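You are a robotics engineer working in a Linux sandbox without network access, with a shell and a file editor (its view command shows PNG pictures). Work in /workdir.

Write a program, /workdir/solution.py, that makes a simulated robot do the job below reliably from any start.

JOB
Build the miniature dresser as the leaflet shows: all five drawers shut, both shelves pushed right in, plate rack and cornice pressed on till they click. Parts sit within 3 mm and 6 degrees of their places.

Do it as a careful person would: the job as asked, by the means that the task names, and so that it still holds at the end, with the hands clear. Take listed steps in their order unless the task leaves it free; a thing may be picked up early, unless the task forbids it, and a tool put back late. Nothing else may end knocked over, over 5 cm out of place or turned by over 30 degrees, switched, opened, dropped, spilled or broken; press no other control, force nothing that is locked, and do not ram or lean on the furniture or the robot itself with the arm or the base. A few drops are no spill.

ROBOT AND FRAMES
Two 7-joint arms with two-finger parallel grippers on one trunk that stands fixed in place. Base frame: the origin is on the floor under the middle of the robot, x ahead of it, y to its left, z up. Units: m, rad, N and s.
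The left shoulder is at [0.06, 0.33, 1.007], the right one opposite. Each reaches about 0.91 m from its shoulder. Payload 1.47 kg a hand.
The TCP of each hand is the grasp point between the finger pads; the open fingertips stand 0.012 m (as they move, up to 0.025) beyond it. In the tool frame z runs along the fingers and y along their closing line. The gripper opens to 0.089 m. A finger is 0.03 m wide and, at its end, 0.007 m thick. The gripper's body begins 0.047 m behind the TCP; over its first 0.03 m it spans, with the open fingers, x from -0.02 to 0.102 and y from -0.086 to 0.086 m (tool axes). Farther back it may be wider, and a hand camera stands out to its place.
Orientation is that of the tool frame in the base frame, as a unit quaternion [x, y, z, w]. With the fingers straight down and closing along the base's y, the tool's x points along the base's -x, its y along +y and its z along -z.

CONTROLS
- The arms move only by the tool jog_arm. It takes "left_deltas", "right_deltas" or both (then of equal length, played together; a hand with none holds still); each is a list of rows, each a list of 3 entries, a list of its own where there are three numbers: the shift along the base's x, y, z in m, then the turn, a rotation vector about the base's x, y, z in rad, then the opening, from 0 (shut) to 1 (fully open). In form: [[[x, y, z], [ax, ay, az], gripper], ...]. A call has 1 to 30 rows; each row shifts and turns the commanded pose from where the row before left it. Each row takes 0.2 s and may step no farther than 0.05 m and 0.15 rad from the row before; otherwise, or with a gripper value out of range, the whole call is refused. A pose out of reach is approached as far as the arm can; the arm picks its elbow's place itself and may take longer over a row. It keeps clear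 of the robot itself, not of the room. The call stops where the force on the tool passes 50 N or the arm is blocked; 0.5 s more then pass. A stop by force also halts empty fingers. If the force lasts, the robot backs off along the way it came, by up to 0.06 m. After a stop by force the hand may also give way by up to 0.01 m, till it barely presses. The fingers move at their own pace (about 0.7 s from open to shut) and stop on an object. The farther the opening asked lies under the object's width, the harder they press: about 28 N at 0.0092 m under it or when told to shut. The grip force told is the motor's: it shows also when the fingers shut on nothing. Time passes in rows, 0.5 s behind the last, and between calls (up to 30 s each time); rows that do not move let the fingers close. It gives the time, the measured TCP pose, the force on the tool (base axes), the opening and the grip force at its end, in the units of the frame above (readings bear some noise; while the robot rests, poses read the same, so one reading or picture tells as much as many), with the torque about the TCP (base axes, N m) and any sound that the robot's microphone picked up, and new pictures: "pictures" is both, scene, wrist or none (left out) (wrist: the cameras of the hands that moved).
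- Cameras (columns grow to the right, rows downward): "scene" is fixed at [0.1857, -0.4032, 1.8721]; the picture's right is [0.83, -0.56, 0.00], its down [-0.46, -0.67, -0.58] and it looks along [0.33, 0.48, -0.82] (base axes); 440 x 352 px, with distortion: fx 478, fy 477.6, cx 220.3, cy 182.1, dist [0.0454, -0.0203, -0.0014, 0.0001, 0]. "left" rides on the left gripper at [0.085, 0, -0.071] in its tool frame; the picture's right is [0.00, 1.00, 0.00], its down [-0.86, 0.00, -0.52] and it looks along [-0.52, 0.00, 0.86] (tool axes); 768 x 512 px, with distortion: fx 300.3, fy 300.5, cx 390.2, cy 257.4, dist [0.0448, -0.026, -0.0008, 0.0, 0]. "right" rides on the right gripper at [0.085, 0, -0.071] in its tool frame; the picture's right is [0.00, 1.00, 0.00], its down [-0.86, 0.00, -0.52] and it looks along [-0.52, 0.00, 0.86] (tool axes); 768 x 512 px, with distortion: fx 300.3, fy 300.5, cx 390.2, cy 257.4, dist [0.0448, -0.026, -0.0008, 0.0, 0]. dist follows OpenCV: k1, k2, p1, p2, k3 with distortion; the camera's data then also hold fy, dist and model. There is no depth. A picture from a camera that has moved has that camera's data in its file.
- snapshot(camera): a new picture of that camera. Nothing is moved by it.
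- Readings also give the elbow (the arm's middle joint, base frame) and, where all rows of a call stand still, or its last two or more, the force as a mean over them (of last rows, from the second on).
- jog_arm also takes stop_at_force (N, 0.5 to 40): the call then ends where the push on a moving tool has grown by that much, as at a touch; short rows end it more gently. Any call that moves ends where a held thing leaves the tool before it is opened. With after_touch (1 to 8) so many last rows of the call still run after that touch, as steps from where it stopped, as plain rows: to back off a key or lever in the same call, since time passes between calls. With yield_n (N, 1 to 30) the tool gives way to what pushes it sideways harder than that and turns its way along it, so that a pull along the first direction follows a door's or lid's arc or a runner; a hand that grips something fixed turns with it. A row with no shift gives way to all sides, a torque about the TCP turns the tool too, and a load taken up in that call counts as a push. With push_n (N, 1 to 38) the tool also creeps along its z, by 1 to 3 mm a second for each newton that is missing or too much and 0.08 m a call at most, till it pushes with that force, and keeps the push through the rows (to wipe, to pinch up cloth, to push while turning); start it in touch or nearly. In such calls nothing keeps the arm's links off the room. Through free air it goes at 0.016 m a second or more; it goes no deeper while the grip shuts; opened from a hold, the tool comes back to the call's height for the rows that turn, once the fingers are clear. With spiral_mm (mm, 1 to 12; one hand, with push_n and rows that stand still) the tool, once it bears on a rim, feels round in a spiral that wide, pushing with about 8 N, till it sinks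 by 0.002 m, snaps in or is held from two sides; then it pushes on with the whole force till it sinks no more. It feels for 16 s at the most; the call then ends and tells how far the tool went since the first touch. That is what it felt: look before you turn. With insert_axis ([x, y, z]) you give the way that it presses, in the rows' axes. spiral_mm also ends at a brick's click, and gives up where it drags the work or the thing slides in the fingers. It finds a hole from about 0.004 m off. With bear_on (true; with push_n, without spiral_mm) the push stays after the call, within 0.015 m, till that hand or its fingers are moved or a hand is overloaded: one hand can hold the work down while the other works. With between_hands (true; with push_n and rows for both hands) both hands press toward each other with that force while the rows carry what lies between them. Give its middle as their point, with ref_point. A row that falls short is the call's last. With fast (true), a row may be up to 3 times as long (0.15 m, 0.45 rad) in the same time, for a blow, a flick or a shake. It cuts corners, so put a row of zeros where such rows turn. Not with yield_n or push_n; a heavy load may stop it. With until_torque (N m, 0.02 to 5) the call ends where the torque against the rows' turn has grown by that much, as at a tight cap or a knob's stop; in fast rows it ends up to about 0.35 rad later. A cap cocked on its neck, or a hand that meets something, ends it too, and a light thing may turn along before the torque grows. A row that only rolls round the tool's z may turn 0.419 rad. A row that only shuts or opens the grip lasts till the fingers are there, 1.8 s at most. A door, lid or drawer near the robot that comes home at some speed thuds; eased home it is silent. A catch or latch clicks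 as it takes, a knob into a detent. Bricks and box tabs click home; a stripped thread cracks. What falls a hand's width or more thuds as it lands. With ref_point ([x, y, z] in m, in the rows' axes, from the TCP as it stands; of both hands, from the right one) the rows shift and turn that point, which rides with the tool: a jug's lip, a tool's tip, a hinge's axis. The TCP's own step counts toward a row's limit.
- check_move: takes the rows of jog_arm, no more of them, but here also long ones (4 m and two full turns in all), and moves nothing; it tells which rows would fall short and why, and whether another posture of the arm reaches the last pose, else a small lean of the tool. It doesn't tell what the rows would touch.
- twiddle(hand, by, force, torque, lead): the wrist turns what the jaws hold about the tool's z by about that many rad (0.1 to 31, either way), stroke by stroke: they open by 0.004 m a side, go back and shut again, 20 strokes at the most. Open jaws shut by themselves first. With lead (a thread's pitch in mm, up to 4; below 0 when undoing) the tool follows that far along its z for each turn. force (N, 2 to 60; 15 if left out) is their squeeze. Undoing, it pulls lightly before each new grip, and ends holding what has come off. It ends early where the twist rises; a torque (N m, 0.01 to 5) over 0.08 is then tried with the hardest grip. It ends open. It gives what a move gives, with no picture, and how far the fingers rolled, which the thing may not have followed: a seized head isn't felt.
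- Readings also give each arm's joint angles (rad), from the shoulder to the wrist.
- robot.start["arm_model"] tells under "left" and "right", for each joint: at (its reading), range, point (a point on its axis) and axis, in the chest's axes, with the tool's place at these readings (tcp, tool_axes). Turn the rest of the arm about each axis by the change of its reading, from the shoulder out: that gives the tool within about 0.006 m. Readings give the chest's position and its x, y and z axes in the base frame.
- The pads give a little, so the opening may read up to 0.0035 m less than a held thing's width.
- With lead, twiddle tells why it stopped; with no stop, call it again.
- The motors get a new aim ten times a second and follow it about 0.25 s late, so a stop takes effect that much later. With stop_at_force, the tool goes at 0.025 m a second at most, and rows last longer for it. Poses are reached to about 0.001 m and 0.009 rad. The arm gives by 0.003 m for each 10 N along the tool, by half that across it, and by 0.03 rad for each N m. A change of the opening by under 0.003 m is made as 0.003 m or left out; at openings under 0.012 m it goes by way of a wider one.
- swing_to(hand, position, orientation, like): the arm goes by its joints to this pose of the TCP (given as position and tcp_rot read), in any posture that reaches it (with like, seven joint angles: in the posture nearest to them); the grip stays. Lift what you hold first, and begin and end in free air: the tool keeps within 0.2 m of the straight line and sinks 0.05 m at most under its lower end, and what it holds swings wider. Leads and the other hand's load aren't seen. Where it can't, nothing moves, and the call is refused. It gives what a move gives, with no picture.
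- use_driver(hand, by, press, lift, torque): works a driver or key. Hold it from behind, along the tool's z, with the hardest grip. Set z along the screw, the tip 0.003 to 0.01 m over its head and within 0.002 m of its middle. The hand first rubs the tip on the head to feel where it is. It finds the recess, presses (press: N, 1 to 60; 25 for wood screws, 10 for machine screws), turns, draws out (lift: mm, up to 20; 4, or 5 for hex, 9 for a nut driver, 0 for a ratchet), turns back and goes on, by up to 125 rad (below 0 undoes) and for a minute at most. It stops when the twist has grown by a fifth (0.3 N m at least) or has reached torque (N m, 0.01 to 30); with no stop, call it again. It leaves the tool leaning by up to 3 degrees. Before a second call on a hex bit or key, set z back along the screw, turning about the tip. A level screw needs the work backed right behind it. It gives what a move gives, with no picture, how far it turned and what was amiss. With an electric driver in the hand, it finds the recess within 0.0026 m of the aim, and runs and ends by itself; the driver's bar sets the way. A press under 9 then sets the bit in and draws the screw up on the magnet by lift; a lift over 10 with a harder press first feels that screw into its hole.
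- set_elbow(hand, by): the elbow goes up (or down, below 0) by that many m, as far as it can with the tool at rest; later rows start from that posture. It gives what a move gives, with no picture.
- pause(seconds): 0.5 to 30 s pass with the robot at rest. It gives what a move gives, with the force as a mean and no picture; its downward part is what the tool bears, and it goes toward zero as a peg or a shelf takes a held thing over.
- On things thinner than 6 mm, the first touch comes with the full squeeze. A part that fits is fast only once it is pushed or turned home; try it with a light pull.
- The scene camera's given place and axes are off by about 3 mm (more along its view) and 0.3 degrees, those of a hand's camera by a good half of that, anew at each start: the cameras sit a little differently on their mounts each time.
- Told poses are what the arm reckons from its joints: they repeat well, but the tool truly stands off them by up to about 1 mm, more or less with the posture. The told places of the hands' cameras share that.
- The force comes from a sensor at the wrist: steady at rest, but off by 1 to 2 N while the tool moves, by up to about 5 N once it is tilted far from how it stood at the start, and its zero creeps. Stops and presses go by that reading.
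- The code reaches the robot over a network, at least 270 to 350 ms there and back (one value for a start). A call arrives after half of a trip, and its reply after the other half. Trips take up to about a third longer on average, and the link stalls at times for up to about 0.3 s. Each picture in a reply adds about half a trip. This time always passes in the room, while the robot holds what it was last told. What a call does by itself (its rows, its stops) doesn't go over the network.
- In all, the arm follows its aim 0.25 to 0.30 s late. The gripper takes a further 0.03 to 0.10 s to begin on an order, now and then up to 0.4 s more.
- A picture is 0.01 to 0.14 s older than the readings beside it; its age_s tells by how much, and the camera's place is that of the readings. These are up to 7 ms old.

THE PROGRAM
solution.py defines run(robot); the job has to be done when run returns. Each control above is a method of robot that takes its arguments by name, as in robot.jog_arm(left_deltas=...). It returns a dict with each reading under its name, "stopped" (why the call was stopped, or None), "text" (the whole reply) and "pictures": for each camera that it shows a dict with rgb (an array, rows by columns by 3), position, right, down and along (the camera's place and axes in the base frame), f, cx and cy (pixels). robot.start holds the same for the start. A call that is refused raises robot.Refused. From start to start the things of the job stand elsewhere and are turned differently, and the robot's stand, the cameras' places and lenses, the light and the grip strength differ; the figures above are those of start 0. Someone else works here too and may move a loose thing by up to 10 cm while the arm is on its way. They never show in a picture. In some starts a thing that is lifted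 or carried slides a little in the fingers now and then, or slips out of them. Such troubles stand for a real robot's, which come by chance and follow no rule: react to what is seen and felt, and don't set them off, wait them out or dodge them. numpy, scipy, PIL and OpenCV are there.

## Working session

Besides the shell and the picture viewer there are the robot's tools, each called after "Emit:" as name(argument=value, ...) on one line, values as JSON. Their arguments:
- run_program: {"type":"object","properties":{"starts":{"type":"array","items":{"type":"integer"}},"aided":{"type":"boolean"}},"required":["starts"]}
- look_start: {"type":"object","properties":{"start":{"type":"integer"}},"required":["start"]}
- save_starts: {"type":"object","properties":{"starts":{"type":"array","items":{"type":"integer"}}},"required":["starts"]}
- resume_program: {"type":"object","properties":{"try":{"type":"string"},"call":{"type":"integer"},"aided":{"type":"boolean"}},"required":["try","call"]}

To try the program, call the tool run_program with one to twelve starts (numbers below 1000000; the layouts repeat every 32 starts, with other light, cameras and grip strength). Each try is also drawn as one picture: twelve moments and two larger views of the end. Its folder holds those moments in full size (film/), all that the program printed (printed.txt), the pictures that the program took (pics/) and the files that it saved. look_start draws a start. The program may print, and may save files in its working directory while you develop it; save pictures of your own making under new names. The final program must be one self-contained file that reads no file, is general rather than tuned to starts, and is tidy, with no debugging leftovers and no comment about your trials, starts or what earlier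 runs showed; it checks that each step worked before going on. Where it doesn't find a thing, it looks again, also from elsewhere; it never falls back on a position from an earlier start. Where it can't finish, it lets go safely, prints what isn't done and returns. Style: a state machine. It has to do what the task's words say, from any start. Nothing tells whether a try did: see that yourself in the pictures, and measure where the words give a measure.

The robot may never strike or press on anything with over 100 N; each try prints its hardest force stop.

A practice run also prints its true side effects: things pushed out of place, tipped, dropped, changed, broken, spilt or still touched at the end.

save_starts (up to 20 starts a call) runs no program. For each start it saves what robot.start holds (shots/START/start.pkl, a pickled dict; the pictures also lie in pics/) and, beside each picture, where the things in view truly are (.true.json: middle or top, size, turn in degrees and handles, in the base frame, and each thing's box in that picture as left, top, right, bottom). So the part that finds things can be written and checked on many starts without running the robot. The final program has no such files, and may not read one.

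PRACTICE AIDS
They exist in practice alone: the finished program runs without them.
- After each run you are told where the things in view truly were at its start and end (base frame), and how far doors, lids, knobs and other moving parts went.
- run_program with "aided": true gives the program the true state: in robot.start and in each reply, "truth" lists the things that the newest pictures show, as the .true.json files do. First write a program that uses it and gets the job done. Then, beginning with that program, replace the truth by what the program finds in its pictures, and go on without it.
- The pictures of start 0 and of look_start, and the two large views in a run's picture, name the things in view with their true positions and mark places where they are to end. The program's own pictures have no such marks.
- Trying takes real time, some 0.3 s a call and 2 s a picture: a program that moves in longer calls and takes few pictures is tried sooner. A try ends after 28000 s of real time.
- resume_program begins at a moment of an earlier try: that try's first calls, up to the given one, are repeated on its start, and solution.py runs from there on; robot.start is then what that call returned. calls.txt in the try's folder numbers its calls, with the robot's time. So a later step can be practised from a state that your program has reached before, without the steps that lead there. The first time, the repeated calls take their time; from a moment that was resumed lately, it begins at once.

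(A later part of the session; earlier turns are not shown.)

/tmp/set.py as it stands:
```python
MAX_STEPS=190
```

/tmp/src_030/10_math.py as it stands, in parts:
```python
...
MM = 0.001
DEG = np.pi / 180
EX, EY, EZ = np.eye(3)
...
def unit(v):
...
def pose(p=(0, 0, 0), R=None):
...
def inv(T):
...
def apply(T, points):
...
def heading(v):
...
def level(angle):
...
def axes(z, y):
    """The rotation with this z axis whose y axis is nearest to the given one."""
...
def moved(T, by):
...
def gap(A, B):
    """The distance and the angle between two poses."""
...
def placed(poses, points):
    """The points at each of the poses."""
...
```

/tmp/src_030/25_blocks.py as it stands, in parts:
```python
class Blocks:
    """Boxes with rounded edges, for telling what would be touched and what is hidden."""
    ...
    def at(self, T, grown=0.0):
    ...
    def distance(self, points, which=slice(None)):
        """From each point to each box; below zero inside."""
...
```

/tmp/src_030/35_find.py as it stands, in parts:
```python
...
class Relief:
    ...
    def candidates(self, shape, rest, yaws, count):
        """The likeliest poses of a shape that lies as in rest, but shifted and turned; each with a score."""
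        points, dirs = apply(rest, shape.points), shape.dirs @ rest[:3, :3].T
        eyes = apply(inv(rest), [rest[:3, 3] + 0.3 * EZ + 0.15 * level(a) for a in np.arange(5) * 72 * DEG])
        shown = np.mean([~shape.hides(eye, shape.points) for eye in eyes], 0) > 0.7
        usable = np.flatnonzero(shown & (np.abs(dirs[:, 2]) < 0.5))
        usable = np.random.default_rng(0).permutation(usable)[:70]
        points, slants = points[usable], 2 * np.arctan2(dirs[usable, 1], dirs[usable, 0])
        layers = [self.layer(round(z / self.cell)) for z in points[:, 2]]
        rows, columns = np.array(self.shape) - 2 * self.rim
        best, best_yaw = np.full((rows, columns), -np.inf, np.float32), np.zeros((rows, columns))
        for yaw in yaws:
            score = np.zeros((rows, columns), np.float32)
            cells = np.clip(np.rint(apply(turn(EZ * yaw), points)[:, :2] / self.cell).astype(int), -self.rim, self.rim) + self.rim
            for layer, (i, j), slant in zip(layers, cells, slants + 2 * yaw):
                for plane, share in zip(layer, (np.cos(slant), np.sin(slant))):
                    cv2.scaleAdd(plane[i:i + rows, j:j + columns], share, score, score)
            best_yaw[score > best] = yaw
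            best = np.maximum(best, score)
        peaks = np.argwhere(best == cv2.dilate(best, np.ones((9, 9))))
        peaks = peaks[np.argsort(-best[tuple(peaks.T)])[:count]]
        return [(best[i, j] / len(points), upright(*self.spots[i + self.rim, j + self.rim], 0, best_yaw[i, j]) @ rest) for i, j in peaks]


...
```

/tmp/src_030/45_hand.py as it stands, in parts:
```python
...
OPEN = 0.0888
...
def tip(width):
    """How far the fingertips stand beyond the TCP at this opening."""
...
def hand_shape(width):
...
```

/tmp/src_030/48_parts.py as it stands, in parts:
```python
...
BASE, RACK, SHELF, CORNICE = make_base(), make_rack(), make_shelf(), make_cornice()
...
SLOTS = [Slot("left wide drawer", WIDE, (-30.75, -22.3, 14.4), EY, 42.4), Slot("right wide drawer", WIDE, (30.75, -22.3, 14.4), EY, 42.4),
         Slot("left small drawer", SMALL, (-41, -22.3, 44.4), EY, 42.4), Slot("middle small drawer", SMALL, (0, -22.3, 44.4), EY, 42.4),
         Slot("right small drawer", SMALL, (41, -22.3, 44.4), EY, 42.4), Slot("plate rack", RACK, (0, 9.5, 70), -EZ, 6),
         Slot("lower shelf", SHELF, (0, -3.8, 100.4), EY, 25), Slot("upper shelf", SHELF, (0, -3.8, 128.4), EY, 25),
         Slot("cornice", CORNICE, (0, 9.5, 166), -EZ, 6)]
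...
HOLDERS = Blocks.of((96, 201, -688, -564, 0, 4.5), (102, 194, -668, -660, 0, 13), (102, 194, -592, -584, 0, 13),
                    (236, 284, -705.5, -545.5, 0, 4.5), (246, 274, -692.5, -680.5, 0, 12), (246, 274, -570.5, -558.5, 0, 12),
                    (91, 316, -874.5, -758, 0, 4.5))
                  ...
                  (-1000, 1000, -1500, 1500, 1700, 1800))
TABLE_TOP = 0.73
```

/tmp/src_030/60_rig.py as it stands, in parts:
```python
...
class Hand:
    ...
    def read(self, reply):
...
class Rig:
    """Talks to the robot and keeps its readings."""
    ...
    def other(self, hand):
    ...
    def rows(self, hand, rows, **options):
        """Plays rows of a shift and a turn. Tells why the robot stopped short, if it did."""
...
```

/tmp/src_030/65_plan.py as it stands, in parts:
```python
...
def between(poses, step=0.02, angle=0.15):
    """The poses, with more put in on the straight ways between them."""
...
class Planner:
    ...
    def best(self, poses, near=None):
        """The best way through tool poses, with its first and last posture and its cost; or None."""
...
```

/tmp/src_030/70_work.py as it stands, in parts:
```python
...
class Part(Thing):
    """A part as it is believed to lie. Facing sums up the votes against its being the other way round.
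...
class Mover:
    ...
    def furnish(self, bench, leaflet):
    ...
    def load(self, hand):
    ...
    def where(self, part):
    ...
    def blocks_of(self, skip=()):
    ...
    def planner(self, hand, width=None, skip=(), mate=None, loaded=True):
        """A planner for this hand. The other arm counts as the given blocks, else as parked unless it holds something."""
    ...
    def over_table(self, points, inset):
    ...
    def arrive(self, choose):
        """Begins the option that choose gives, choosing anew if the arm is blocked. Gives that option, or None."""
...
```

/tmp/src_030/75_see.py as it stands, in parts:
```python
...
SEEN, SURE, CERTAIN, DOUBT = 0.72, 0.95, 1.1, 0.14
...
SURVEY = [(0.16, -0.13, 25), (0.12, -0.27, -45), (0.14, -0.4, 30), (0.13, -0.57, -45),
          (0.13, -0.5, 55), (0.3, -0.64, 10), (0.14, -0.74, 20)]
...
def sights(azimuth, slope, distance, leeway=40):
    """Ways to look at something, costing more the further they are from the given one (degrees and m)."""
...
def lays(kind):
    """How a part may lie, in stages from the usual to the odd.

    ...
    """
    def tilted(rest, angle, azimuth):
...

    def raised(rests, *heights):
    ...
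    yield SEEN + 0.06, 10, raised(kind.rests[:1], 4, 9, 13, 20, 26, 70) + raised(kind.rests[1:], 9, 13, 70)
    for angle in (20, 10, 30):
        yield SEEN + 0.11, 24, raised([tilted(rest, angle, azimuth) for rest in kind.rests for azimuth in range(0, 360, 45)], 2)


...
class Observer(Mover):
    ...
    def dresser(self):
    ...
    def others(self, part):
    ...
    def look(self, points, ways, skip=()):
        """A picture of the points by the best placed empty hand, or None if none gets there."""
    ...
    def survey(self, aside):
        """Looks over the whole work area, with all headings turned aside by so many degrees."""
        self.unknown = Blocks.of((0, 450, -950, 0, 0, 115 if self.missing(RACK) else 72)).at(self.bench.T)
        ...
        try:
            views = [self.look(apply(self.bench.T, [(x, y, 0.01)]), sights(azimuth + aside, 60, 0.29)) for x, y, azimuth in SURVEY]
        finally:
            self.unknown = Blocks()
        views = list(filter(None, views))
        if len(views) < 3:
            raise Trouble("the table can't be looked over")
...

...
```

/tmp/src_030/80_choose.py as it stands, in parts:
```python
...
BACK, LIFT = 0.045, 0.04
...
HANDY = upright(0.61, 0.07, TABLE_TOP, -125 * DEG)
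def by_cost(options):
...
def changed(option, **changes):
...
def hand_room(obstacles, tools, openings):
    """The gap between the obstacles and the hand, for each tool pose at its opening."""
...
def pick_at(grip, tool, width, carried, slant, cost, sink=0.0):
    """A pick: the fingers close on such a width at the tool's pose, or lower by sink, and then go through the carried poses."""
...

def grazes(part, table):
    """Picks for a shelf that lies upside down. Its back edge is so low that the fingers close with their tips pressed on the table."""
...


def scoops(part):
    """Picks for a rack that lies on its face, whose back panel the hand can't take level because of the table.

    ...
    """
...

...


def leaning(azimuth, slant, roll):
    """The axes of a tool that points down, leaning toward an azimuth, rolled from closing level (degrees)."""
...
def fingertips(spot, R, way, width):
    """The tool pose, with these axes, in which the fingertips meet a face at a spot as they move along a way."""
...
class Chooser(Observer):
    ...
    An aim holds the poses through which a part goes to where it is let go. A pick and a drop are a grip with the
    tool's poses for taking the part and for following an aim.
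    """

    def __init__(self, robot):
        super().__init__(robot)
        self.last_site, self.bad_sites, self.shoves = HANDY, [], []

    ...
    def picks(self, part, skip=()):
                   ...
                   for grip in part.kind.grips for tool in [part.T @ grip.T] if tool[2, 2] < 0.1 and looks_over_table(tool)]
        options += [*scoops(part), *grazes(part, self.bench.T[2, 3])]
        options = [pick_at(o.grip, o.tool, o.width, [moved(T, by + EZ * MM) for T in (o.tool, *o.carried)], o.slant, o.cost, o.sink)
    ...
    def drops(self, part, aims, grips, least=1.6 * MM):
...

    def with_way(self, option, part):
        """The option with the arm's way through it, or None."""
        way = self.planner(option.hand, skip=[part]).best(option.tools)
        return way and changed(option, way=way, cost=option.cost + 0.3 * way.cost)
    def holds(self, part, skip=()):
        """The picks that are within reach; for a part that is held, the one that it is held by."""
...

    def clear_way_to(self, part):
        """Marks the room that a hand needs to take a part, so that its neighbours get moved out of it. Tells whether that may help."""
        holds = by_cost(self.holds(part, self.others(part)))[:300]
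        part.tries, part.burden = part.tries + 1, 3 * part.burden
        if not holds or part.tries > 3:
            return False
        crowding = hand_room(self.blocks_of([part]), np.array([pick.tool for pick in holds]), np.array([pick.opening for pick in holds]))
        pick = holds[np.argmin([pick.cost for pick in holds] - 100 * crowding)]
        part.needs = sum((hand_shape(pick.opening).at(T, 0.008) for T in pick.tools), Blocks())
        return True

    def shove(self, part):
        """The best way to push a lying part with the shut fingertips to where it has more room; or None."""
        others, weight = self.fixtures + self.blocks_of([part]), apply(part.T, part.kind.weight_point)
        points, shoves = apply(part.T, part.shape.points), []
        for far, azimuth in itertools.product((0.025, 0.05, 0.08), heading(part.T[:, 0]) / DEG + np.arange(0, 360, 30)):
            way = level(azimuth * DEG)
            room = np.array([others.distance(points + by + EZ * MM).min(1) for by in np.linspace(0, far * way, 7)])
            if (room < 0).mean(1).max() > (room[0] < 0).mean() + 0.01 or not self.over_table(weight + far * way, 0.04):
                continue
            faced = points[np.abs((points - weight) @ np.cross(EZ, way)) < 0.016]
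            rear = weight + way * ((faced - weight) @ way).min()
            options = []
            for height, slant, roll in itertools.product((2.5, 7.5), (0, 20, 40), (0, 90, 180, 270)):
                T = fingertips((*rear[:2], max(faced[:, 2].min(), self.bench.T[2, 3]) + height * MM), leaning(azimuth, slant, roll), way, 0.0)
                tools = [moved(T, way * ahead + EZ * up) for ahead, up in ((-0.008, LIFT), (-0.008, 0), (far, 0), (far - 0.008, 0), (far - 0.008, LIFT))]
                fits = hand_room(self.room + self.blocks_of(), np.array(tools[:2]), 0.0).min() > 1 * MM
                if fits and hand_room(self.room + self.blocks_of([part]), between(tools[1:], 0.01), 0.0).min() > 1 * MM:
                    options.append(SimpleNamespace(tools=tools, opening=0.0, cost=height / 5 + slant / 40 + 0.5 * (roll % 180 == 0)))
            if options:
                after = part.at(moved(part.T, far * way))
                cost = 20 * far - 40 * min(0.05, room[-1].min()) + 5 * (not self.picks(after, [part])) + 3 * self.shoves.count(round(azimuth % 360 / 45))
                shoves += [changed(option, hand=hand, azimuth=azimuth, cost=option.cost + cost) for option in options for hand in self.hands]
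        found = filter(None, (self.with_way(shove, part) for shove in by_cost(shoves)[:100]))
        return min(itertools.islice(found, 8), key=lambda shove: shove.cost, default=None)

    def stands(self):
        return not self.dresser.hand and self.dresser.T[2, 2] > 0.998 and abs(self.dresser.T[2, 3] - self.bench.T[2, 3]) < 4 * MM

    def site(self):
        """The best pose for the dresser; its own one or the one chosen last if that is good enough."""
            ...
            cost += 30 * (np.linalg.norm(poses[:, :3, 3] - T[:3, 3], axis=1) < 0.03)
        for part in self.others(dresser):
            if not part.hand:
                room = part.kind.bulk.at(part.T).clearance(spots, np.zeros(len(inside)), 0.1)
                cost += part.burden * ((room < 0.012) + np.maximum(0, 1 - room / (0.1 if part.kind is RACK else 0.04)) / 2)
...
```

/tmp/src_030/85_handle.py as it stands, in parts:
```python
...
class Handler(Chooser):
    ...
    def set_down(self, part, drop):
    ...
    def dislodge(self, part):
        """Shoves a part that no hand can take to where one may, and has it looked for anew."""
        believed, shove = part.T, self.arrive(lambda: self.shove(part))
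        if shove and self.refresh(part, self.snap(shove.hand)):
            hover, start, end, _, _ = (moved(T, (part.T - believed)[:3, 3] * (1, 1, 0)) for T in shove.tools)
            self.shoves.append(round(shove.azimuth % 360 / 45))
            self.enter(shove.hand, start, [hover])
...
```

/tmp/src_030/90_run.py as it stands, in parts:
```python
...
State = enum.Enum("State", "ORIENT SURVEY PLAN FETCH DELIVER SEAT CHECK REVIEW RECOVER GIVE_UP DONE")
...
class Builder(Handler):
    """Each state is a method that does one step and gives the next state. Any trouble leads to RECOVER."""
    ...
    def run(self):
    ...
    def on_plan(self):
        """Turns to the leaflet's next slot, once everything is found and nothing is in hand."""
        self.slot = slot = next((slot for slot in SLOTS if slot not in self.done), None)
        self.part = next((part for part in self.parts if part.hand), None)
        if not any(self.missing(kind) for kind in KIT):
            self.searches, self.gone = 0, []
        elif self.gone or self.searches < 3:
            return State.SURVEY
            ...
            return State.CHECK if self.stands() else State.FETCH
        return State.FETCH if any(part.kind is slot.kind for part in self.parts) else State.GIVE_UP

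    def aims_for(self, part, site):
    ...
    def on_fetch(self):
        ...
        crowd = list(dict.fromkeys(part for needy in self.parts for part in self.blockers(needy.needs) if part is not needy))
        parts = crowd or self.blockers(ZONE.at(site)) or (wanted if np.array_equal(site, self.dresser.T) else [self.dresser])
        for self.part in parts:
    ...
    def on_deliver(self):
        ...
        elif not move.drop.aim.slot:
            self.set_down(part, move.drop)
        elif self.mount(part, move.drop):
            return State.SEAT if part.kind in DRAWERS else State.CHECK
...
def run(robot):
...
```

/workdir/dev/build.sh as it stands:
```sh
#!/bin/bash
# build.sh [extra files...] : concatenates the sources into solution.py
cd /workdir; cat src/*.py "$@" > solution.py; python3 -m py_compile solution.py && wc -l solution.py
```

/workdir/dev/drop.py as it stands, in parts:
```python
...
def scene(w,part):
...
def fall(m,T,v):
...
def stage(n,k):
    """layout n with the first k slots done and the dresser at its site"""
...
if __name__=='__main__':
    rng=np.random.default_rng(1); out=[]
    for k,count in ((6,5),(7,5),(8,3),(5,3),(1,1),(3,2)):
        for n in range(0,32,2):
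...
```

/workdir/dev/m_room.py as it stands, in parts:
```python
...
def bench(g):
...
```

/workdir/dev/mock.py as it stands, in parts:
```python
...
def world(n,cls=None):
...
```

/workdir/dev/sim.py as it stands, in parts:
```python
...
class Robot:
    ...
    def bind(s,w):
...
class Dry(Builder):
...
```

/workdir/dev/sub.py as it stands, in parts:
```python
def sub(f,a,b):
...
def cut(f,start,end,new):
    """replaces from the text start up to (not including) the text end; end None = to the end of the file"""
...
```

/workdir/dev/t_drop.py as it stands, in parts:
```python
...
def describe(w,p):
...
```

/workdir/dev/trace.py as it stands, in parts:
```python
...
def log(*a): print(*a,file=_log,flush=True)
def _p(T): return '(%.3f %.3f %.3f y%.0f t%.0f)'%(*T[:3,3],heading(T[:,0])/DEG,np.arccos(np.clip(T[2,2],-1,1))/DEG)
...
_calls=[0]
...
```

```bash
cd /workdir; python3 - <<'E'
exec(open('/workdir/dev/sub.py').read())
cut('src/80_choose.py','def grazes(part, table):','def scoops','''def grazes(part, bench):
    """Picks for a shelf that lies upside down. Its back edge is so low that the fingers close with their tips pressed on what it lies on."""
    if part.kind is not SHELF or part.T[2, 2] > -0.85:
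        return
    corners = apply(part.T, SHELF.corners)
    for along, side in itertools.product(np.arange(-3, 4) * 0.012, (1, -1)):
        R = axes(-EZ, unit(part.T[:3, 1] * (1, 1, 0)) * side)
        reach = corners @ R[:, 1]
        width = np.ptp(reach)
        spot = corners.mean(0) + R[:, 1] * (reach.min() + width / 2 - reach.mean()) + R[:, 0] * along
        spot[2] = bench[2, 3] + 1 * MM
        spot[2] = bench[2, 3] + PLATE * (HOLDERS.at(bench).distance(spot[None]).min() < 0)
        tool = pose(spot + EZ * tip(width), R)
        grip = SimpleNamespace(T=inv(part.T) @ tool, width=width, slant=(1, round(width / MM), 0.0, side), cost=20 * abs(along))
        yield pick_at(grip, moved(tool, EZ * 4 * MM), width, [moved(tool, EZ * LIFT)], grip.slant, grip.cost, 6.5 * MM)


''')
sub('src/80_choose.py','''        spot[2] = bench[2, 3] + 1 * MM
        spot[2] = bench[2, 3] + PLATE * (HOLDERS.at(bench).distance(spot[None]).min() < 0)
        tool = pose(spot + EZ * tip(width), R)
''','''        floor = bench[2, 3] + PLATE * (HOLDERS.at(bench).distance(np.array([(*spot[:2], bench[2, 3] + PLATE / 2)])).min() < 0)
        tool = pose((*spot[:2], floor + tip(width)), R)
''')
sub('src/80_choose.py','grazes(part, self.bench.T[2, 3])','grazes(part, self.bench.T)')
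sub('src/48_parts.py','TABLE_TOP = 0.73','TABLE_TOP, PLATE = 0.73, 4.5 * MM')
cut('src/80_choose.py','    def clear_way_to(self, part):','    def stands','''    def clear_way_to(self, part):
        """Marks the room that a hand needs to take or to shove a part, so that its neighbours get moved out of it.

        Tells whether that may help.
        """
        part.tries, part.burden = part.tries + 1, 3 * part.burden
        if part.tries > 4:
            return False
        options, swept = by_cost(self.holds(part, self.others(part)))[:300], Blocks()
        if not options or part.tries > 3:
            options = [] if self.shoves(part) else self.shoves(part, self.others(part))
        if not options:
            return False
        crowding = hand_room(self.blocks_of([part]), np.array([option.tools[1] for option in options]), [option.opening for option in options])
        option = options[np.argmin([option.cost for option in options] - 100 * crowding)]
        swept = part.kind.bulk.at(moved(part.T, (option.tools[2] - option.tools[1])[:3, 3]))
        part.needs = sum((hand_shape(option.opening).at(T, 0.008) for T in option.tools), swept)
        return True

    def shoves(self, part, skip=()):
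        """The best few ways to push a lying part with the shut fingertips to where it has more room."""
        beside = self.blocks_of([part, *skip])
        weight, points, shoves = apply(part.T, part.kind.weight_point), apply(part.T, part.shape.points), []
        for far, azimuth in itertools.product((0.025, 0.05, 0.08), heading(part.T[:, 0]) / DEG + np.arange(0, 360, 30)):
            way = level(azimuth * DEG)
            room = np.array([(self.fixtures + beside).distance(points + by + EZ * MM).min(1) for by in np.linspace(0, far * way, 7)])
            if (room < 0).mean(1).max() > (room[0] < 0).mean() + 0.01 or not self.over_table(weight + far * way, 0.04):
                continue
            faced = points[np.abs((points - weight) @ np.cross(EZ, way)) < 0.016]
            rear = weight + way * ((faced - weight) @ way).min()
            options = []
            for height, slant, roll in itertools.product((2.5, 7.5), (0, 20, 40), (0, 90, 180, 270)):
                T = fingertips((*rear[:2], max(faced[:, 2].min(), self.bench.T[2, 3]) + height * MM), leaning(azimuth, slant, roll), way, 0.0)
                tools = [moved(T, way * ahead + EZ * up) for ahead, up in ((-0.008, LIFT), (-0.008, 0), (far, 0), (far - 0.008, 0), (far - 0.008, LIFT))]
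                fits = hand_room(self.room + self.blocks_of(skip), np.array(tools[:2]), 0.0).min() > 1 * MM
                if fits and hand_room(self.room + beside, between(tools[1:], 0.01), 0.0).min() > 1 * MM:
                    options.append(SimpleNamespace(tools=tools, opening=0.0, cost=height / 5 + slant / 40 + 0.5 * (roll % 180 == 0)))
            if options:
                stuck = not self.picks(part.at(moved(part.T, far * way)), [part, *skip])
                cost = 20 * far - 40 * min(0.05, room[-1].min()) + 5 * stuck + 3 * self.shoved.count(round(azimuth % 360 / 45))
                shoves += [changed(option, hand=hand, azimuth=azimuth, cost=option.cost + cost) for option in options for hand in self.hands]
        return list(itertools.islice(filter(None, (self.with_way(shove, part, *skip) for shove in by_cost(shoves)[:100])), 8))

''')
sub('src/80_choose.py','''        options, swept = by_cost(self.holds(part, self.others(part)))[:300], Blocks()''','''        options = by_cost(self.holds(part, self.others(part)))[:300]''')
sub('src/80_choose.py','''    def with_way(self, option, part):
        """The option with the arm's way through it, or None."""
        way = self.planner(option.hand, skip=[part])''','''    def with_way(self, option, *skip):
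        """The option with the arm's way through it, or None."""
        way = self.planner(option.hand, skip=skip)''')
sub('src/80_choose.py','self.last_site, self.bad_sites, self.shoves = HANDY, [], []','self.last_site, self.bad_sites, self.shoved = HANDY, [], []')
sub('src/85_handle.py','self.arrive(lambda: self.shove(part))','self.arrive(lambda: min(self.shoves(part), key=lambda option: option.cost, default=None))')
sub('src/85_handle.py','self.shoves.append(','self.shoved.append(')
E
cat > dev/t_drop2.py <<'E'
# t_drop2.py HALF "indices" : dry run of the recovery from dropped poses, up to the end of that slot
import sys; _argv=sys.argv
exec(open('/workdir/dev/sim.py').read().split("\nif __name__=='__main__':\n  for n")[0])
exec(open('/workdir/dev/drop.py').read().split("if __name__=='__main__':\n    rng")[0].split('\n',2)[2])
D=pickle.load(open('/workdir/dev/drops.pkl','rb')); half=int(sys.argv[1]); idx=eval(sys.argv[2])
class Stop(Exception): pass
class Dry2(Dry):
    def on_plan(s):
        if len(s.done)>s.k: raise Stop
        return Dry.on_plan(s)
    def route(s,*a): return Builder.route(s,*a)
    def dislodge(s,part):
        sh=min(s.shoves(part),key=lambda o:o.cost,default=None)
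        if not sh: s.notes.append('NOSHOVE'); s.fails+=1
        else:
            by=(sh.tools[2]-sh.tools[1])[:3,3]; by=by-0.008*unit(by); s.shoved.append(round(sh.azimuth%360/45)); m=scene(s,part)
            part.T=next(T for h in range(1,30) for T in [fall(m,moved(part.T,by+EZ*h*MM),np.zeros(6))] if T is not None); s.notes.append('shove%.0f'%(np.linalg.norm(by)/MM))
        part.tries=0; part.needs=Blocks(); part.burden=3
        if s.fails>1: raise Stop
    def clear_way_to(s,part):
        r=Builder.clear_way_to(s,part); s.notes.append('clear' if r else 'noclear'); return r
for i in list(idx)[half::2]:
    n,k,T=D[i]; w0,p=stage(n,k); p.T=T
    r=Robot(n); w=Dry2(r); r.bind(w); w.furnish(w0.bench.T,w0.leaflet.T); w.parts=w0.parts; w.notes=[]; w.searches=3; w.fitted,w.done,w.last_site,w.k,w.fails=w0.fitted,w0.done,w0.last_site,k,0
    if k==6: w.parts.remove(next(q for q in w.parts if q.kind is SHELF and q is not p)); w.missing=lambda kind:0
    t=time.time()
    try: w.run()
    except Stop: pass
    except Exception: traceback.print_exc()
    print(i,n,k,'OK' if len(w.done)>k else 'FAILED','steps',w.steps[SLOTS[k]],'cpu %.0f'%(time.time()-t),' '.join(w.notes)[:300],flush=True)
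E
L="[45,47,48,49,50,66,83,85,86,88,90,92,99,100,115,121,124,133,140,141,146,149,168,170,176,197,206]"
(OMP_NUM_THREADS=1 timeout 575 python3 dev/t_drop2.py 0 "$L" > /tmp/a.txt 2>&1 &) ; OMP_NUM_THREADS=1 timeout 575 python3 dev/t_drop2.py 1 "$L" > /tmp/b.txt 2>&1; cat /tmp/a.txt /tmp/b.txt | sort -n
```

```text
45 18 6 OK steps 11 cpu 45 sh? clear ba>L shR+
47 18 6 OK steps 11 cpu 38 sh? clear ba>L shR+
48 18 6 OK steps 14 cpu 43 sh? clear co>L ba>L shR+
49 18 6 OK steps 11 cpu 41 sh? clear ba>L shR+
50 20 6 OK steps 11 cpu 40 sh? clear ba>R shL+
66 26 6 OK steps 13 cpu 43 sh? noclear shove25 sh? clear ba>L shR+
83 1 7 OK steps 11 cpu 48 sh? clear ba>L shR+
85 3 7 OK steps 11 cpu 38 sh? clear ba>L shL+
86 3 7 FAILED steps 3 cpu 21 sh? noclear NOSHOVE sh? noclear NOSHOVE
88 3 7 FAILED steps 10 cpu 54 sh? clear ba>R sh? noclear shove25 sh? noclear NOSHOVE sh? noclear NOSHOVE
90 5 7 OK steps 11 cpu 54 sh? clear ba>L shL+
92 5 7 OK steps 11 cpu 47 sh? clear ba>L shL+
99 7 7 OK steps 11 cpu 42 sh? clear ba>L shR+
100 9 7 OK steps 11 cpu 22 sh? clear co>L shR+
115 15 7 OK steps 11 cpu 42 sh? clear ba>L shL+
121 17 7 OK steps 11 cpu 46 sh? clear ba>R shL+
124 17 7 OK steps 6 cpu 18 shR+
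133 21 7 OK steps 13 cpu 42 sh? clear sh? clear ba>L shR+
140 25 7 OK steps 11 cpu 47 sh? clear ba>R shL+
141 25 7 OK steps 10 cpu 41 sh? noclear shove25 sh? noclear shove25 shR+
146 27 7 OK steps 11 cpu 42 sh? clear ba>L shR+
149 27 7 OK steps 11 cpu 55 sh? clear ba>L shL+
168 4 8 OK steps 11 cpu 39 co? clear ba>L coR+
170 6 8 OK steps 10 cpu 23 co? noclear shove25 co? noclear shove25 coR+
176 10 8 OK steps 12 cpu 18 co? clear co? clear co? clear co? noclear shove25 coR
197 24 8 OK steps 11 cpu 58 co? clear ba>L coR+
```

```bash
cd /workdir; cat > dev/x3.py <<'E'
import sys; sys.argv=['',0]
exec(open('/workdir/dev/t_drop.py').read().split("\nif __name__=='__main__':\n  cache")[0])
n,k,T=D[86]; w,p=stage(n,k); p.T=T; self=w; part=p; skip=w.others(p)
print(inv(w.bench.T)@w.leaflet.T, inv(w.bench.T)@w.dresser.T)
beside = self.blocks_of([part, *skip])
weight, points = apply(part.T, part.kind.weight_point), apply(part.T, part.shape.points)
for far, azimuth in itertools.product((0.025, 0.05, 0.08), heading(part.T[:, 0]) / DEG + np.arange(0, 360, 30)):
    way = level(azimuth * DEG)
    room = np.array([(self.fixtures + beside).distance(points + by + EZ * MM).min(1) for by in np.linspace(0, far * way, 7)])
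    if (room < 0).mean(1).max() > (room[0] < 0).mean() + 0.01: continue
    faced = points[np.abs((points - weight) @ np.cross(EZ, way)) < 0.016]
    rear = weight + way * ((faced - weight) @ way).min()
    for height, slant, roll in itertools.product((2.5, 7.5), (0, 20, 40), (0, 90, 180, 270)):
        T = fingertips((*rear[:2], max(faced[:, 2].min(), self.bench.T[2, 3]) + height * MM), leaning(azimuth, slant, roll), way, 0.0)
        tools = [moved(T, way * ahead + EZ * up) for ahead, up in ((-0.008, LIFT), (-0.008, 0), (far, 0), (far - 0.008, 0), (far - 0.008, LIFT))]
        a=hand_room(self.room + self.blocks_of(skip), np.array(tools[:2]), 0.0).min(); b=hand_room(self.room + beside, between(tools[1:], 0.01), 0.0).min()
        if min(a,b)>-0.004: print(far,round(azimuth),height,slant,roll,'%.1f %.1f'%(a/MM,b/MM),[bool(w.planner(h,skip=w.parts).best(tools)) for h in w.hands])
E
python3 dev/x3.py
```

```text
[[ 0.0028  1.      0.      0.3061]
 [-1.      0.0028  0.     -0.364 ]
 [ 0.     -0.      1.      0.0001]
 [ 0.      0.      0.      1.    ]] [[-0.5736  0.8192  0.      0.135 ]
 [-0.8192 -0.5736  0.     -0.46  ]
 [ 0.      0.      1.      0.    ]
 [ 0.      0.      0.      1.    ]]
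0.025 -91 2.5 0 0 2.1 2.1 [False, False]
0.025 -91 2.5 0 90 1.9 -2.3 [False, False]
0.025 -91 2.5 0 180 2.1 2.1 [False, False]
0.025 -91 2.5 0 270 1.9 -2.3 [False, False]
0.025 -91 7.5 0 0 5.7 7.0 [False, False]
0.025 -91 7.5 0 90 5.9 2.7 [False, False]
0.025 -91 7.5 0 180 5.7 7.0 [False, False]
0.025 -91 7.5 0 270 5.9 2.7 [False, False]
0.025 -91 7.5 20 0 -2.1 -2.1 [False, False]
0.025 -91 7.5 20 90 3.7 -0.8 [False, False]
0.025 -91 7.5 20 180 -2.1 -2.1 [False, False]
0.025 -91 7.5 20 270 3.7 -0.8 [False, False]
0.025 89 2.5 0 0 2.1 2.1 [False, False]
0.025 89 2.5 0 90 -1.5 -1.9 [False, False]
0.025 89 2.5 0 180 2.1 2.1 [False, False]
0.025 89 2.5 0 270 -1.5 -1.9 [False, False]
0.025 89 2.5 20 90 -2.0 -2.6 [False, True]
0.025 89 2.5 20 270 -2.0 -2.6 [False, True]
0.025 89 7.5 0 0 5.7 7.1 [False, False]
0.025 89 7.5 0 90 2.9 2.8 [False, False]
0.025 89 7.5 0 180 5.7 7.1 [False, False]
0.025 89 7.5 0 270 2.9 2.8 [False, False]
0.025 89 7.5 20 0 -2.1 -2.1 [False, True]
0.025 89 7.5 20 90 -0.3 -0.5 [False, True]
0.025 89 7.5 20 180 -2.1 -2.1 [False, True]
0.025 89 7.5 20 270 -0.3 -0.5 [False, True]
0.025 89 7.5 40 90 -1.9 -2.5 [False, True]
0.025 89 7.5 40 270 -1.9 -2.5 [False, True]
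0.05 -91 2.5 0 0 2.1 2.1 [False, False]
0.05 -91 2.5 0 90 1.9 -2.3 [False, False]
0.05 -91 2.5 0 180 2.1 2.1 [False, False]
0.05 -91 2.5 0 270 1.9 -2.3 [False, False]
0.05 -91 7.5 0 0 5.7 7.0 [False, False]
0.05 -91 7.5 0 90 5.9 2.7 [False, False]
0.05 -91 7.5 0 180 5.7 7.0 [False, False]
0.05 -91 7.5 0 270 5.9 2.7 [False, False]
0.05 -91 7.5 20 0 -2.1 -2.1 [False, False]
0.05 -91 7.5 20 90 3.7 -0.8 [False, False]
0.05 -91 7.5 20 180 -2.1 -2.1 [False, False]
0.05 -91 7.5 20 270 3.7 -0.8 [False, False]
0.05 89 2.5 0 0 2.1 2.1 [False, False]
0.05 89 2.5 0 90 -1.5 -2.2 [False, False]
0.05 89 2.5 0 180 2.1 2.1 [False, False]
0.05 89 2.5 0 270 -1.5 -2.2 [False, False]
0.05 89 2.5 20 90 -2.0 -3.0 [False, True]
0.05 89 2.5 20 270 -2.0 -3.0 [False, True]
0.05 89 7.5 0 0 5.7 7.1 [False, False]
0.05 89 7.5 0 90 2.9 2.7 [False, False]
0.05 89 7.5 0 180 5.7 7.1 [False, False]
0.05 89 7.5 0 270 2.9 2.7 [False, False]
0.05 89 7.5 20 0 -2.1 -2.1 [False, True]
0.05 89 7.5 20 90 -0.3 -0.7 [False, True]
0.05 89 7.5 20 180 -2.1 -2.1 [False, True]
0.05 89 7.5 20 270 -0.3 -0.7 [False, True]
0.05 89 7.5 40 90 -1.9 -3.0 [False, True]
0.05 89 7.5 40 270 -1.9 -3.0 [False, True]
0.08 -91 2.5 0 0 2.1 2.1 [False, False]
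0.08 -91 2.5 0 90 1.9 -2.3 [False, False]
0.08 -91 2.5 0 180 2.1 2.1 [False, False]
0.08 -91 2.5 0 270 1.9 -2.3 [False, False]
0.08 -91 7.5 0 0 5.7 7.0 [False, False]
0.08 -91 7.5 0 90 5.9 2.7 [False, False]
0.08 -91 7.5 0 180 5.7 7.0 [False, False]
0.08 -91 7.5 0 270 5.9 2.7 [False, False]
0.08 -91 7.5 20 0 -2.1 -2.1 [False, False]
0.08 -91 7.5 20 90 3.7 -0.8 [False, False]
0.08 -91 7.5 20 180 -2.1 -2.1 [False, False]
0.08 -91 7.5 20 270 3.7 -0.8 [False, False]
0.08 89 2.5 0 0 2.1 2.1 [False, False]
0.08 89 2.5 0 90 -1.5 -2.3 [False, False]
0.08 89 2.5 0 180 2.1 2.1 [False, False]
0.08 89 2.5 0 270 -1.5 -2.3 [False, False]
0.08 89 2.5 20 90 -2.0 -3.5 [False, False]
0.08 89 2.5 20 270 -2.0 -3.5 [False, False]
0.08 89 7.5 0 0 5.7 7.1 [False, False]
0.08 89 7.5 0 90 2.9 2.7 [False, False]
0.08 89 7.5 0 180 5.7 7.1 [False, False]
0.08 89 7.5 0 270 2.9 2.7 [False, False]
0.08 89 7.5 20 0 -2.1 -2.1 [False, True]
0.08 89 7.5 20 90 -0.3 -0.8 [False, False]
0.08 89 7.5 20 180 -2.1 -2.1 [False, True]
0.08 89 7.5 20 270 -0.3 -0.8 [False, False]
0.08 89 7.5 40 90 -1.9 -3.5 [False, True]
0.08 89 7.5 40 270 -1.9 -3.5 [False, True]
```

```bash
cd /workdir; python3 - <<'E'
exec(open('/workdir/dev/sub.py').read())
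cut('src/80_choose.py','    def shoves(self, part, skip=()):','    def stands','''    def shoves(self, part, skip=()):
        """The best few ways to push a lying part with the shut fingertips to where it has more room."""
        def worked_out(shove):
            T = fingertips(shove.spot, shove.R, shove.ahead, 0.0)
            tools = [moved(T, shove.ahead * ahead + EZ * up)
                     for ahead, up in ((-0.008, LIFT), (-0.008, 0), (shove.far, 0), (shove.far - 0.008, 0), (shove.far - 0.008, LIFT))]
            if hand_room(before, np.array(tools[:2]), 0.0).min() > 1 * MM and hand_room(during, between(tools[1:], 0.01), 0.0).min() > 1 * MM:
                yield from filter(None, (self.with_way(changed(shove, hand=hand, tools=tools), part, *skip) for hand in self.hands))

        beside = self.blocks_of([part, *skip])
        before, during = self.room + self.blocks_of(skip), self.room + beside
        weight, points, shoves = apply(part.T, part.kind.weight_point), apply(part.T, part.shape.points), []
        for far, azimuth in itertools.product((0.025, 0.05, 0.08), heading(part.T[:, 0]) / DEG + np.arange(0, 360, 30)):
            way = level(azimuth * DEG)
            room = np.array([(self.fixtures + beside).distance(points + by + EZ * MM).min(1) for by in np.linspace(0, far * way, 7)])
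            if (room < 0).mean(1).max() > (room[0] < 0).mean() + 0.01 or not self.over_table(weight + far * way, 0.04):
                continue
            faced = points[np.abs((points - weight) @ np.cross(EZ, way)) < 0.016]
            rear = weight + way * ((faced - weight) @ way).min()
            rear[2] = max(faced[:, 2].min(), self.bench.T[2, 3])
            stuck = not self.picks(part.at(moved(part.T, far * way)), [part, *skip])
            cost = 20 * far - 40 * min(0.05, room[-1].min()) + 5 * stuck + 3 * self.shoved.count(round(azimuth % 360 / 45))
            shoves += [SimpleNamespace(spot=rear + EZ * height * MM, R=leaning(azimuth + aside, slant, roll), ahead=way, far=far, opening=0.0,
                                       azimuth=azimuth, cost=cost + height / 5 + slant / 40 + abs(aside) / 90 + 0.5 * ((roll + aside) % 180 == 0))
                       for aside, slant in ((0, 0), (0, 20), (0, 40), (90, 15), (-90, 15), (90, 30), (-90, 30))
                       for height in (2.5, 7.5) for roll in (0, 90, 180, 270)]
        return list(itertools.islice(itertools.chain.from_iterable(map(worked_out, by_cost(shoves))), 8))

''')
E
L="[66,86,88,141,170,176]"
(OMP_NUM_THREADS=1 timeout 575 python3 dev/t_drop2.py 0 "$L" > /tmp/a.txt 2>&1 &) ; OMP_NUM_THREADS=1 timeout 575 python3 dev/t_drop2.py 1 "$L" > /tmp/b.txt 2>&1; sleep 20; cat /tmp/a.txt /tmp/b.txt | sort -n
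```

```text
66 26 6 OK steps 13 cpu 61 sh? noclear shove25 sh? clear ba>L shR+
86 3 7 OK steps 29 cpu 242 sh? noclear shove50 sh? noclear shove25 sh? noclear shove25 sh? noclear shove25 sh? clear ba>R sh? noclear shove25 sh? noclear shove25 sh? noclear shove25 sh? noclear shove25 sh? noclear shove25 shL+
88 3 7 OK steps 17 cpu 76 sh? noclear shove25 sh? noclear shove25 sh? noclear shove25 sh? clear ba>R shL+
141 25 7 OK steps 10 cpu 59 sh? noclear shove25 sh? noclear shove25 shR+
170 6 8 OK steps 10 cpu 31 co? noclear shove25 co? noclear shove25 coR+
176 10 8 OK steps 12 cpu 21 co? clear co? clear co? clear co? noclear shove25 coR
```

```bash
cd /workdir; sed -i 's/default_rng(1); out=\[\]/default_rng(2); out=[]/; s/((6,5),(7,5),(8,3),(5,3),(1,1),(3,2))/((6,6),(7,6),(8,5),(5,5),(1,3),(3,5))/; s/n+=k%2;/n+=(k+1)%2;/' dev/drop.py; cp dev/drops.pkl dev/drops1.pkl; OMP_NUM_THREADS=1 python3 dev/drop.py; cat > dev/x4.py <<'E'
import sys; sys.argv=['',0]
exec(open('/workdir/dev/t_drop.py').read().split("\nif __name__=='__main__':\n  cache")[0])
D=D+pickle.load(open('/workdir/dev/drops1.pkl','rb')); L={}; cnt=collections.Counter(); W={}
for i,(n,k,T) in enumerate(D):
    kind=SLOTS[k].kind
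    if T[2,3]<0.6: cnt[kind.name,'floor']+=1; continue
    if kind not in L: L[kind]=np.array([r for _,_,rs in lays(kind) for r in rs])
    best=9
    for tw in (np.eye(4),Part(kind,T).twin):
        A=T@tw; ang=np.arccos(np.clip(L[kind][:,2,:3]@A[2,:3],-1,1))/DEG; dz=(placed(L[kind],[kind.shape.centre])[:,0,2]-apply(A,kind.shape.centre)[2])/MM
        best=min(best,np.hypot(ang/10,dz/8).min())
    cnt[kind.name,'ok' if best<1 else 'hard']+=1
    if best>=1:
        if n not in W: W[n]=world(n)
        print(i,n,k,describe(W[n],Part(kind,T)),'%.1f'%best)
print(sorted(cnt.items()))
E
python3 dev/x4.py
```

```text
6 96 floor 1
7 192 floor 0
8 272 floor 9
5 352 floor 0
1 400 floor 1
3 480 floor 1
5 1 6 shelf c(79 -349 44) low -0.0 up(-0.67 -0.42 -0.61) yaw 165 2.1
16 5 6 shelf c(108 -571 23) low -0.0 up(-0.20 -0.95 -0.23) yaw 170 3.3
18 7 6 shelf c(88 -579 16) low -0.0 up(0.06 0.69 0.72) yaw -55 1.5
20 7 6 shelf c(143 -576 24) low -0.0 up(0.20 0.66 0.73) yaw -95 2.1
41 13 6 shelf c(101 -318 45) low -0.0 up(0.73 -0.23 -0.64) yaw -35 2.2
46 15 6 shelf c(123 -621 15) low 4.4 up(-0.09 -0.05 -0.99) yaw 121 1.0
48 17 6 shelf c(146 -558 19) low -0.0 up(0.14 0.48 0.87) yaw -111 1.2
50 17 6 shelf c(82 -629 13) low -0.0 up(0.01 0.71 -0.70) yaw -84 1.5
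51 17 6 shelf c(78 -428 45) low -0.0 up(0.72 -0.28 -0.64) yaw -49 2.2
63 21 6 shelf c(123 -577 22) low -0.0 up(0.19 -0.95 -0.26) yaw -161 3.1
67 23 6 shelf c(131 -376 168) low 166.0 up(-0.00 -0.35 -0.94) yaw -18 9.0
69 23 6 shelf c(62 -335 39) low -0.0 up(0.65 -0.19 -0.74) yaw -36 1.3
79 27 6 shelf c(73 -496 12) low -0.0 up(0.00 0.67 0.74) yaw -30 1.2
96 0 7 shelf c(128 -502 172) low 166.0 up(0.00 0.00 1.00) yaw 111 9.0
103 2 7 shelf c(178 -577 17) low 4.5 up(-0.00 0.66 0.75) yaw 172 1.2
105 2 7 shelf c(86 -362 55) low -0.0 up(0.83 0.10 0.55) yaw -47 3.4
114 6 7 shelf c(119 -439 164) low 158.1 up(-0.00 -0.00 -1.00) yaw 59 9.0
181 28 7 shelf c(204 -586 12) low -0.0 up(0.00 -0.65 0.76) yaw -92 1.1
185 28 7 shelf c(110 -476 51) low -0.0 up(-0.85 -0.06 -0.52) yaw -87 3.6
196 1 8 cornice c(146 -369 176) low 166.0 up(-0.00 0.00 1.00) yaw -83 9.0
221 11 8 cornice c(78 -587 49) low -0.0 up(-0.72 0.00 0.70) yaw -103 2.1
272 0 5 plate rack c(143 -587 38) low 23.4 up(-0.00 -1.00 0.00) yaw 149 1.3
274 0 5 plate rack c(177 -551 64) low 0.8 up(0.63 0.74 -0.24) yaw 127 2.2
277 2 5 plate rack c(193 -485 64) low -0.0 up(-1.00 -0.00 0.00) yaw -147 6.2
286 4 5 plate rack c(153 -485 52) low -0.0 up(0.65 -0.76 0.00) yaw 100 1.3
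305 12 5 plate rack c(280 -635 51) low -0.0 up(-0.12 0.76 -0.64) yaw 25 1.8
308 14 5 plate rack c(193 -512 44) low -0.0 up(-0.00 -0.65 0.76) yaw 20 1.4
312 16 5 plate rack c(194 -392 65) low -0.0 up(0.50 -0.70 0.50) yaw 90 2.1
324 20 5 plate rack c(139 -486 70) low -0.0 up(-0.51 -0.65 -0.55) yaw -94 2.6
325 20 5 plate rack c(163 -493 56) low -0.0 up(0.59 -0.80 -0.14) yaw 162 1.5
328 22 5 plate rack c(230 -431 44) low -0.0 up(-0.00 0.64 0.77) yaw -105 1.2
336 24 5 plate rack c(158 -616 38) low 23.5 up(-0.00 -1.00 -0.00) yaw 9 1.3
343 28 5 plate rack c(279 -555 60) low -0.0 up(-0.29 0.73 -0.62) yaw -140 1.8
350 30 5 plate rack c(233 -355 47) low -0.0 up(-0.00 -0.67 -0.74) yaw -70 1.5
483 0 6 shelf c(124 -629 20) low 1.0 up(0.14 0.50 0.85) yaw -47 1.2
510 12 6 shelf c(161 -663 20) low 10.5 up(-0.05 0.12 -0.99) yaw 113 1.1
514 12 6 shelf c(108 -617 19) low 4.5 up(0.08 0.38 0.92) yaw 146 1.1
538 22 6 shelf c(133 -428 171) low 166.0 up(-0.00 0.00 1.00) yaw -162 9.0
548 26 6 shelf c(47 -488 50) low -0.0 up(-0.76 0.00 0.65) yaw -145 2.5
567 3 7 shelf c(125 -502 168) low 166.0 up(0.00 -0.35 -0.94) yaw 83 9.0
614 21 7 shelf c(103 -535 172) low 166.0 up(0.00 0.00 1.00) yaw -4 9.0
693 3 5 plate rack c(152 -503 64) low 5.3 up(-0.75 -0.66 -0.02) yaw -37 2.9
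704 11 5 plate rack c(192 -538 45) low -0.0 up(-0.00 -0.73 -0.69) yaw -84 1.4
714 17 5 plate rack c(158 -471 54) low -0.0 up(0.55 0.82 -0.16) yaw 108 1.3
721 23 5 plate rack c(165 -382 60) low -0.0 up(0.13 -0.39 -0.91) yaw -128 1.1
724 25 5 plate rack c(248 -584 42) low 15.6 up(0.13 -0.99 0.09) yaw -33 1.1
725 25 5 plate rack c(151 -466 61) low -0.0 up(0.37 0.69 0.63) yaw -177 2.2
726 25 5 plate rack c(187 -459 47) low -0.0 up(0.00 0.68 -0.73) yaw 44 1.5
727 27 5 plate rack c(289 -464 59) low -0.0 up(0.79 -0.61 0.00) yaw -36 2.7
729 27 5 plate rack c(300 -620 56) low 4.5 up(0.64 -0.76 -0.00) yaw 38 1.6
731 29 5 plate rack c(121 -477 59) low -0.0 up(-0.78 -0.63 -0.00) yaw -87 2.6
755 3 3 small drawer c(87 -401 24) low -0.0 up(-0.49 0.52 0.70) yaw -144 1.6
781 29 3 small drawer c(84 -331 24) low -0.0 up(-0.29 0.95 0.14) yaw 104 4.4
[(('cornice', 'floor'), 10), (('cornice', 'hard'), 2), (('cornice', 'ok'), 116), (('plate rack', 'floor'), 1), (('plate rack', 'hard'), 23), (('plate rack', 'ok'), 104), (('shelf', 'floor'), 6), (('shelf', 'hard'), 26), (('shelf', 'ok'), 320), (('small drawer', 'floor'), 1), (('small drawer', 'hard'), 2), (('small drawer', 'ok'), 109), (('wide drawer', 'floor'), 2), (('wide drawer', 'ok'), 62)]
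```

```bash
cd /workdir; python3 - <<'E'
exec(open('/workdir/dev/sub.py').read())
# odd lays: steeper, and on top of the rack
sub('src/75_see.py','''    for angle in (20, 10, 30):
''','''    yield SEEN + 0.11, 6, raised(kind.rests, 160, 166) if kind in (SHELF, CORNICE) else []
    for angle in (20, 10, 30, 43):
''')
sub('src/35_find.py','''        usable = np.flatnonzero(shown & (np.abs(dirs[:, 2]) < 0.5))
''','''        usable = np.flatnonzero(shown & (np.abs(dirs[:, 2]) < 0.72))
''')
sub('src/75_see.py','''        """Looks over the whole work area, with all headings turned aside by so many degrees."""''','''        """Looks over the whole work area and at the dresser, with all headings turned aside by so many degrees."""''')
sub('src/75_see.py','''for x, y, azimuth in SURVEY]
''','''for x, y, azimuth in SURVEY]
            if self.dresser and not self.dresser.hand:
                corners = apply(self.dresser.T, self.dresser.shape.corners())
                views += [self.look(corners, sights(azimuth + aside, 45, 0.25), [self.dresser]) for azimuth in (-60, 40)]
''')
# moving the dresser when a part stays missing
sub('src/80_choose.py','''        self.last_site, self.bad_sites, self.shoved = HANDY, [], []
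''','''        self.last_site, self.bad_sites, self.hideout, self.shoved = HANDY, [], None, []
''')
sub('src/80_choose.py','''    tool's poses for taking the part and for following an aim.
''','''    tool's poses for taking the part and for following an aim. The hideout is where the dresser stood when a part couldn't be found.
''')
sub('src/80_choose.py','''        for part in self.others(dresser):
            if not part.hand:
                room''','''        if self.hideout is not None:
            cost += 60 * (np.linalg.norm(poses[:, :3, 3] - self.hideout[:3, 3], axis=1) < 0.1)
        for part in self.others(dresser):
            if not part.hand:
                room''')
sub('src/90_run.py','''        """Turns to the leaflet's next slot, once everything is found and nothing is in hand."""''','''        """Turns to the leaflet's next slot, once everything is found and nothing is in hand.

        A part that no search finds may lean on the dresser or be hidden by it, so that is moved away before giving up.
        """''')
sub('src/90_run.py','''            self.searches, self.gone = 0, []
''','''            self.searches, self.gone, self.hideout = 0, [], None
''')
sub('src/90_run.py','''        return State.FETCH if any(part.kind is slot.kind for part in self.parts) else State.GIVE_UP
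''','''        if any(part.kind is slot.kind for part in self.parts):
            return State.FETCH
        self.hideout = self.dresser.T if self.hideout is None else self.hideout
        return State.FETCH if gap(self.hideout, self.dresser.T)[0] < 0.05 else State.GIVE_UP
''')
sub('src/90_run.py','''(wanted if np.array_equal(site, self.dresser.T) else [self.dresser])''','''(np.array_equal(site, self.dresser.T) and wanted) or [self.dresser]''')
sub('src/90_run.py','''            self.set_down(part, move.drop)
''','''            if self.set_down(part, move.drop) and part is self.dresser and self.hideout is not None:
                self.gone.append(self.hideout[:3, 3])
''')
E
grep -n "usable" src/35_find.py; cat dev/t_find.py
```

```text
63:        usable = np.flatnonzero(shown & (np.abs(dirs[:, 2]) < 0.72))
64:        usable = np.random.default_rng(0).permutation(usable)[:70]
65:        points, slants = points[usable], 2 * np.arctan2(dirs[usable, 1], dirs[usable, 0])
exec(open('/workdir/dev/vw.py').read().split("if __name__")[0])
exec(open('/workdir/dev/sv.py').read().split("if __name__")[0].split('\n',1)[1])
exec(open('/workdir/dev/mock.py').read().split("exec(open('/workdir/dev/core.py').read())")[1].split("if __name__")[0])
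for a in sys.argv[1:]:
    n=a.split('/')[-1]; r=Fake(n); w=Observer(r); t=time.time()
    if '/' in a:
        st=None; views=[]
        for k in range(1,12):
            v,parts,st=load_view(a,k)
            if parts and views and len(views)>=7: break
            views.append(v)
            if parts: break
        views=views[-7:]; truth=truth_of(int(n)%32); w.furnish(st['bench'],st['leaflet'])
    else:
        views,truth,bT=load_survey(n); w.find_table(r.start['pictures'])
        tints=[table_tint(v,bT) for v in views]
        for i,v in enumerate(views): v.table=np.median([x for x in (tints[:4] if i<4 else tints[4:]) if x is not None],0)
        refine([w.bench], views, [spread((5, 5, 0.5), (0, 0, 0.4))], wobble=1 * MM, reaches=(8, 5, 3, 2))
        search(w.leaflet, views, spread((45, 35, 0), (0, 0, 7)), (), 6000); refine([w.leaflet], views, [spread((5, 5, 0), (0, 0, 1))], wobble=1 * MM)
        w.furnish(w.bench.T,w.leaflet.T)
    w.find(views,*apply(w.bench.T,WORK_AREA)); o=[]
    for p in sorted(w.parts,key=lambda p:p.kind.name):
        tt=[x for x in truth if KN.get(x['name']) is p.kind]; c=apply(p.T,p.shape.centre); x=min(tt,key=lambda x:np.linalg.norm(c-x['centre']))
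        d,ang=gap(p.T@pose(p.shape.centre),true_pose(x)@pose(p.shape.centre)); bad=d>0.004 or ang>5*DEG
        if bad or p.kind is CORNICE or p.facing<120: o.append('%s%s %.0f,%.0f r%.2f f%d'%('!'*int(bad),p.kind.name[:2],d*1000,ang/DEG,rating(p,w.nearest(p,views),w.others(p)),p.facing))
    print(a,'%.0fs'%(time.time()-t),len(w.parts),' | '.join(o),flush=True)
```

```bash
cd /workdir; cat > dev/fuzz.py <<'E'

_rng=np.random.default_rng(int.from_bytes(os.urandom(4),'big')); _dropped=collections.Counter()
_QUOTA={'base':1,'wide drawer':1,'small drawer':2,'plate rack':2,'shelf':4,'cornice':2}
def _due(rig,hand,length):
    w=_W[0]; p=w.load(hand)
    if not p or hand.asked>0 or rig.other(hand).asked==0 and rig.other(hand).width>0.002 and rig.other(hand) not in w.bearing: return False
    if _dropped[p.plain.name]>=_QUOTA[p.plain.name] or _dropped[w.slot]>=2: return False
    return _rng.random()<1-np.exp(-length/0.3-0.02)
_rows=Rig.rows
def _drop(rig,hand):
    w=_W[0]; p=w.load(hand); _dropped[p.plain.name]+=1; _dropped[w.slot]+=1
    log('  FUZZ drop',p.plain.name,_p(w.where(p)@pose(p.shape.centre)),'call',_calls[0]); z=[(np.zeros(3),np.zeros(3))]
    hand.asked=min(OPEN,hand.width+0.012); _rows(rig,hand,z*3); hand.asked=0; _rows(rig,hand,z*2)
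    return 'the held thing left the tool' if hand.width<p.pinched*0.35 else None
def _frows(rig,hand,rows,**k):
    length=sum(np.linalg.norm(a) for a,b in rows)
    if length>0.004 and not k and _due(rig,hand,length):
        i=_rng.integers(1,len(rows))
        return _rows(rig,hand,rows[:i]) or _drop(rig,hand) or _rows(rig,hand,rows[i:])
    return _rows(rig,hand,rows,**k)
Rig.rows=_frows
_sw2=Rig.swing
def _fswing(rig,hand,q,T=None,splits=2):
    if splits==2 and _due(rig,hand,gap(hand.T,hand.arm.tool(q))[0]):
        r=_sw2(rig,hand,hand.q+(q-hand.q)*_rng.uniform(0.1,1),None,1) or _drop(rig,hand)
        if r: return r
    return _sw2(rig,hand,q,T,splits)
Rig.swing=_fswing
E
echo "MAX_STEPS=500; STOP_AT=9" > /tmp/set.py; dev/build.sh dev/trace.py dev/fuzz.py /tmp/set.py; (OMP_NUM_THREADS=1 timeout 400 python3 dev/sim.py "[2]" > /tmp/a.txt 2>&1 &); OMP_NUM_THREADS=1 timeout 400 python3 dev/t_find.py 30/47 30/55 30/49; sleep 30; cat /tmp/a.txt; cp -r src /tmp/src_031
```

```text
3059 solution.py
30/47 35s 10 !co 1,180 r1.10 f0 | wi 1,1 r1.03 f65
30/55 31s 10 co 1,0 r1.21 f269
30/49 29s 10 co 1,0 r1.05 f39
The dresser is built.
2 9 cpu 97 t 801 wi>L ba>L wiL wiL smL smL smL plR shR+ r0.35 shR+ r0.35 coL
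```

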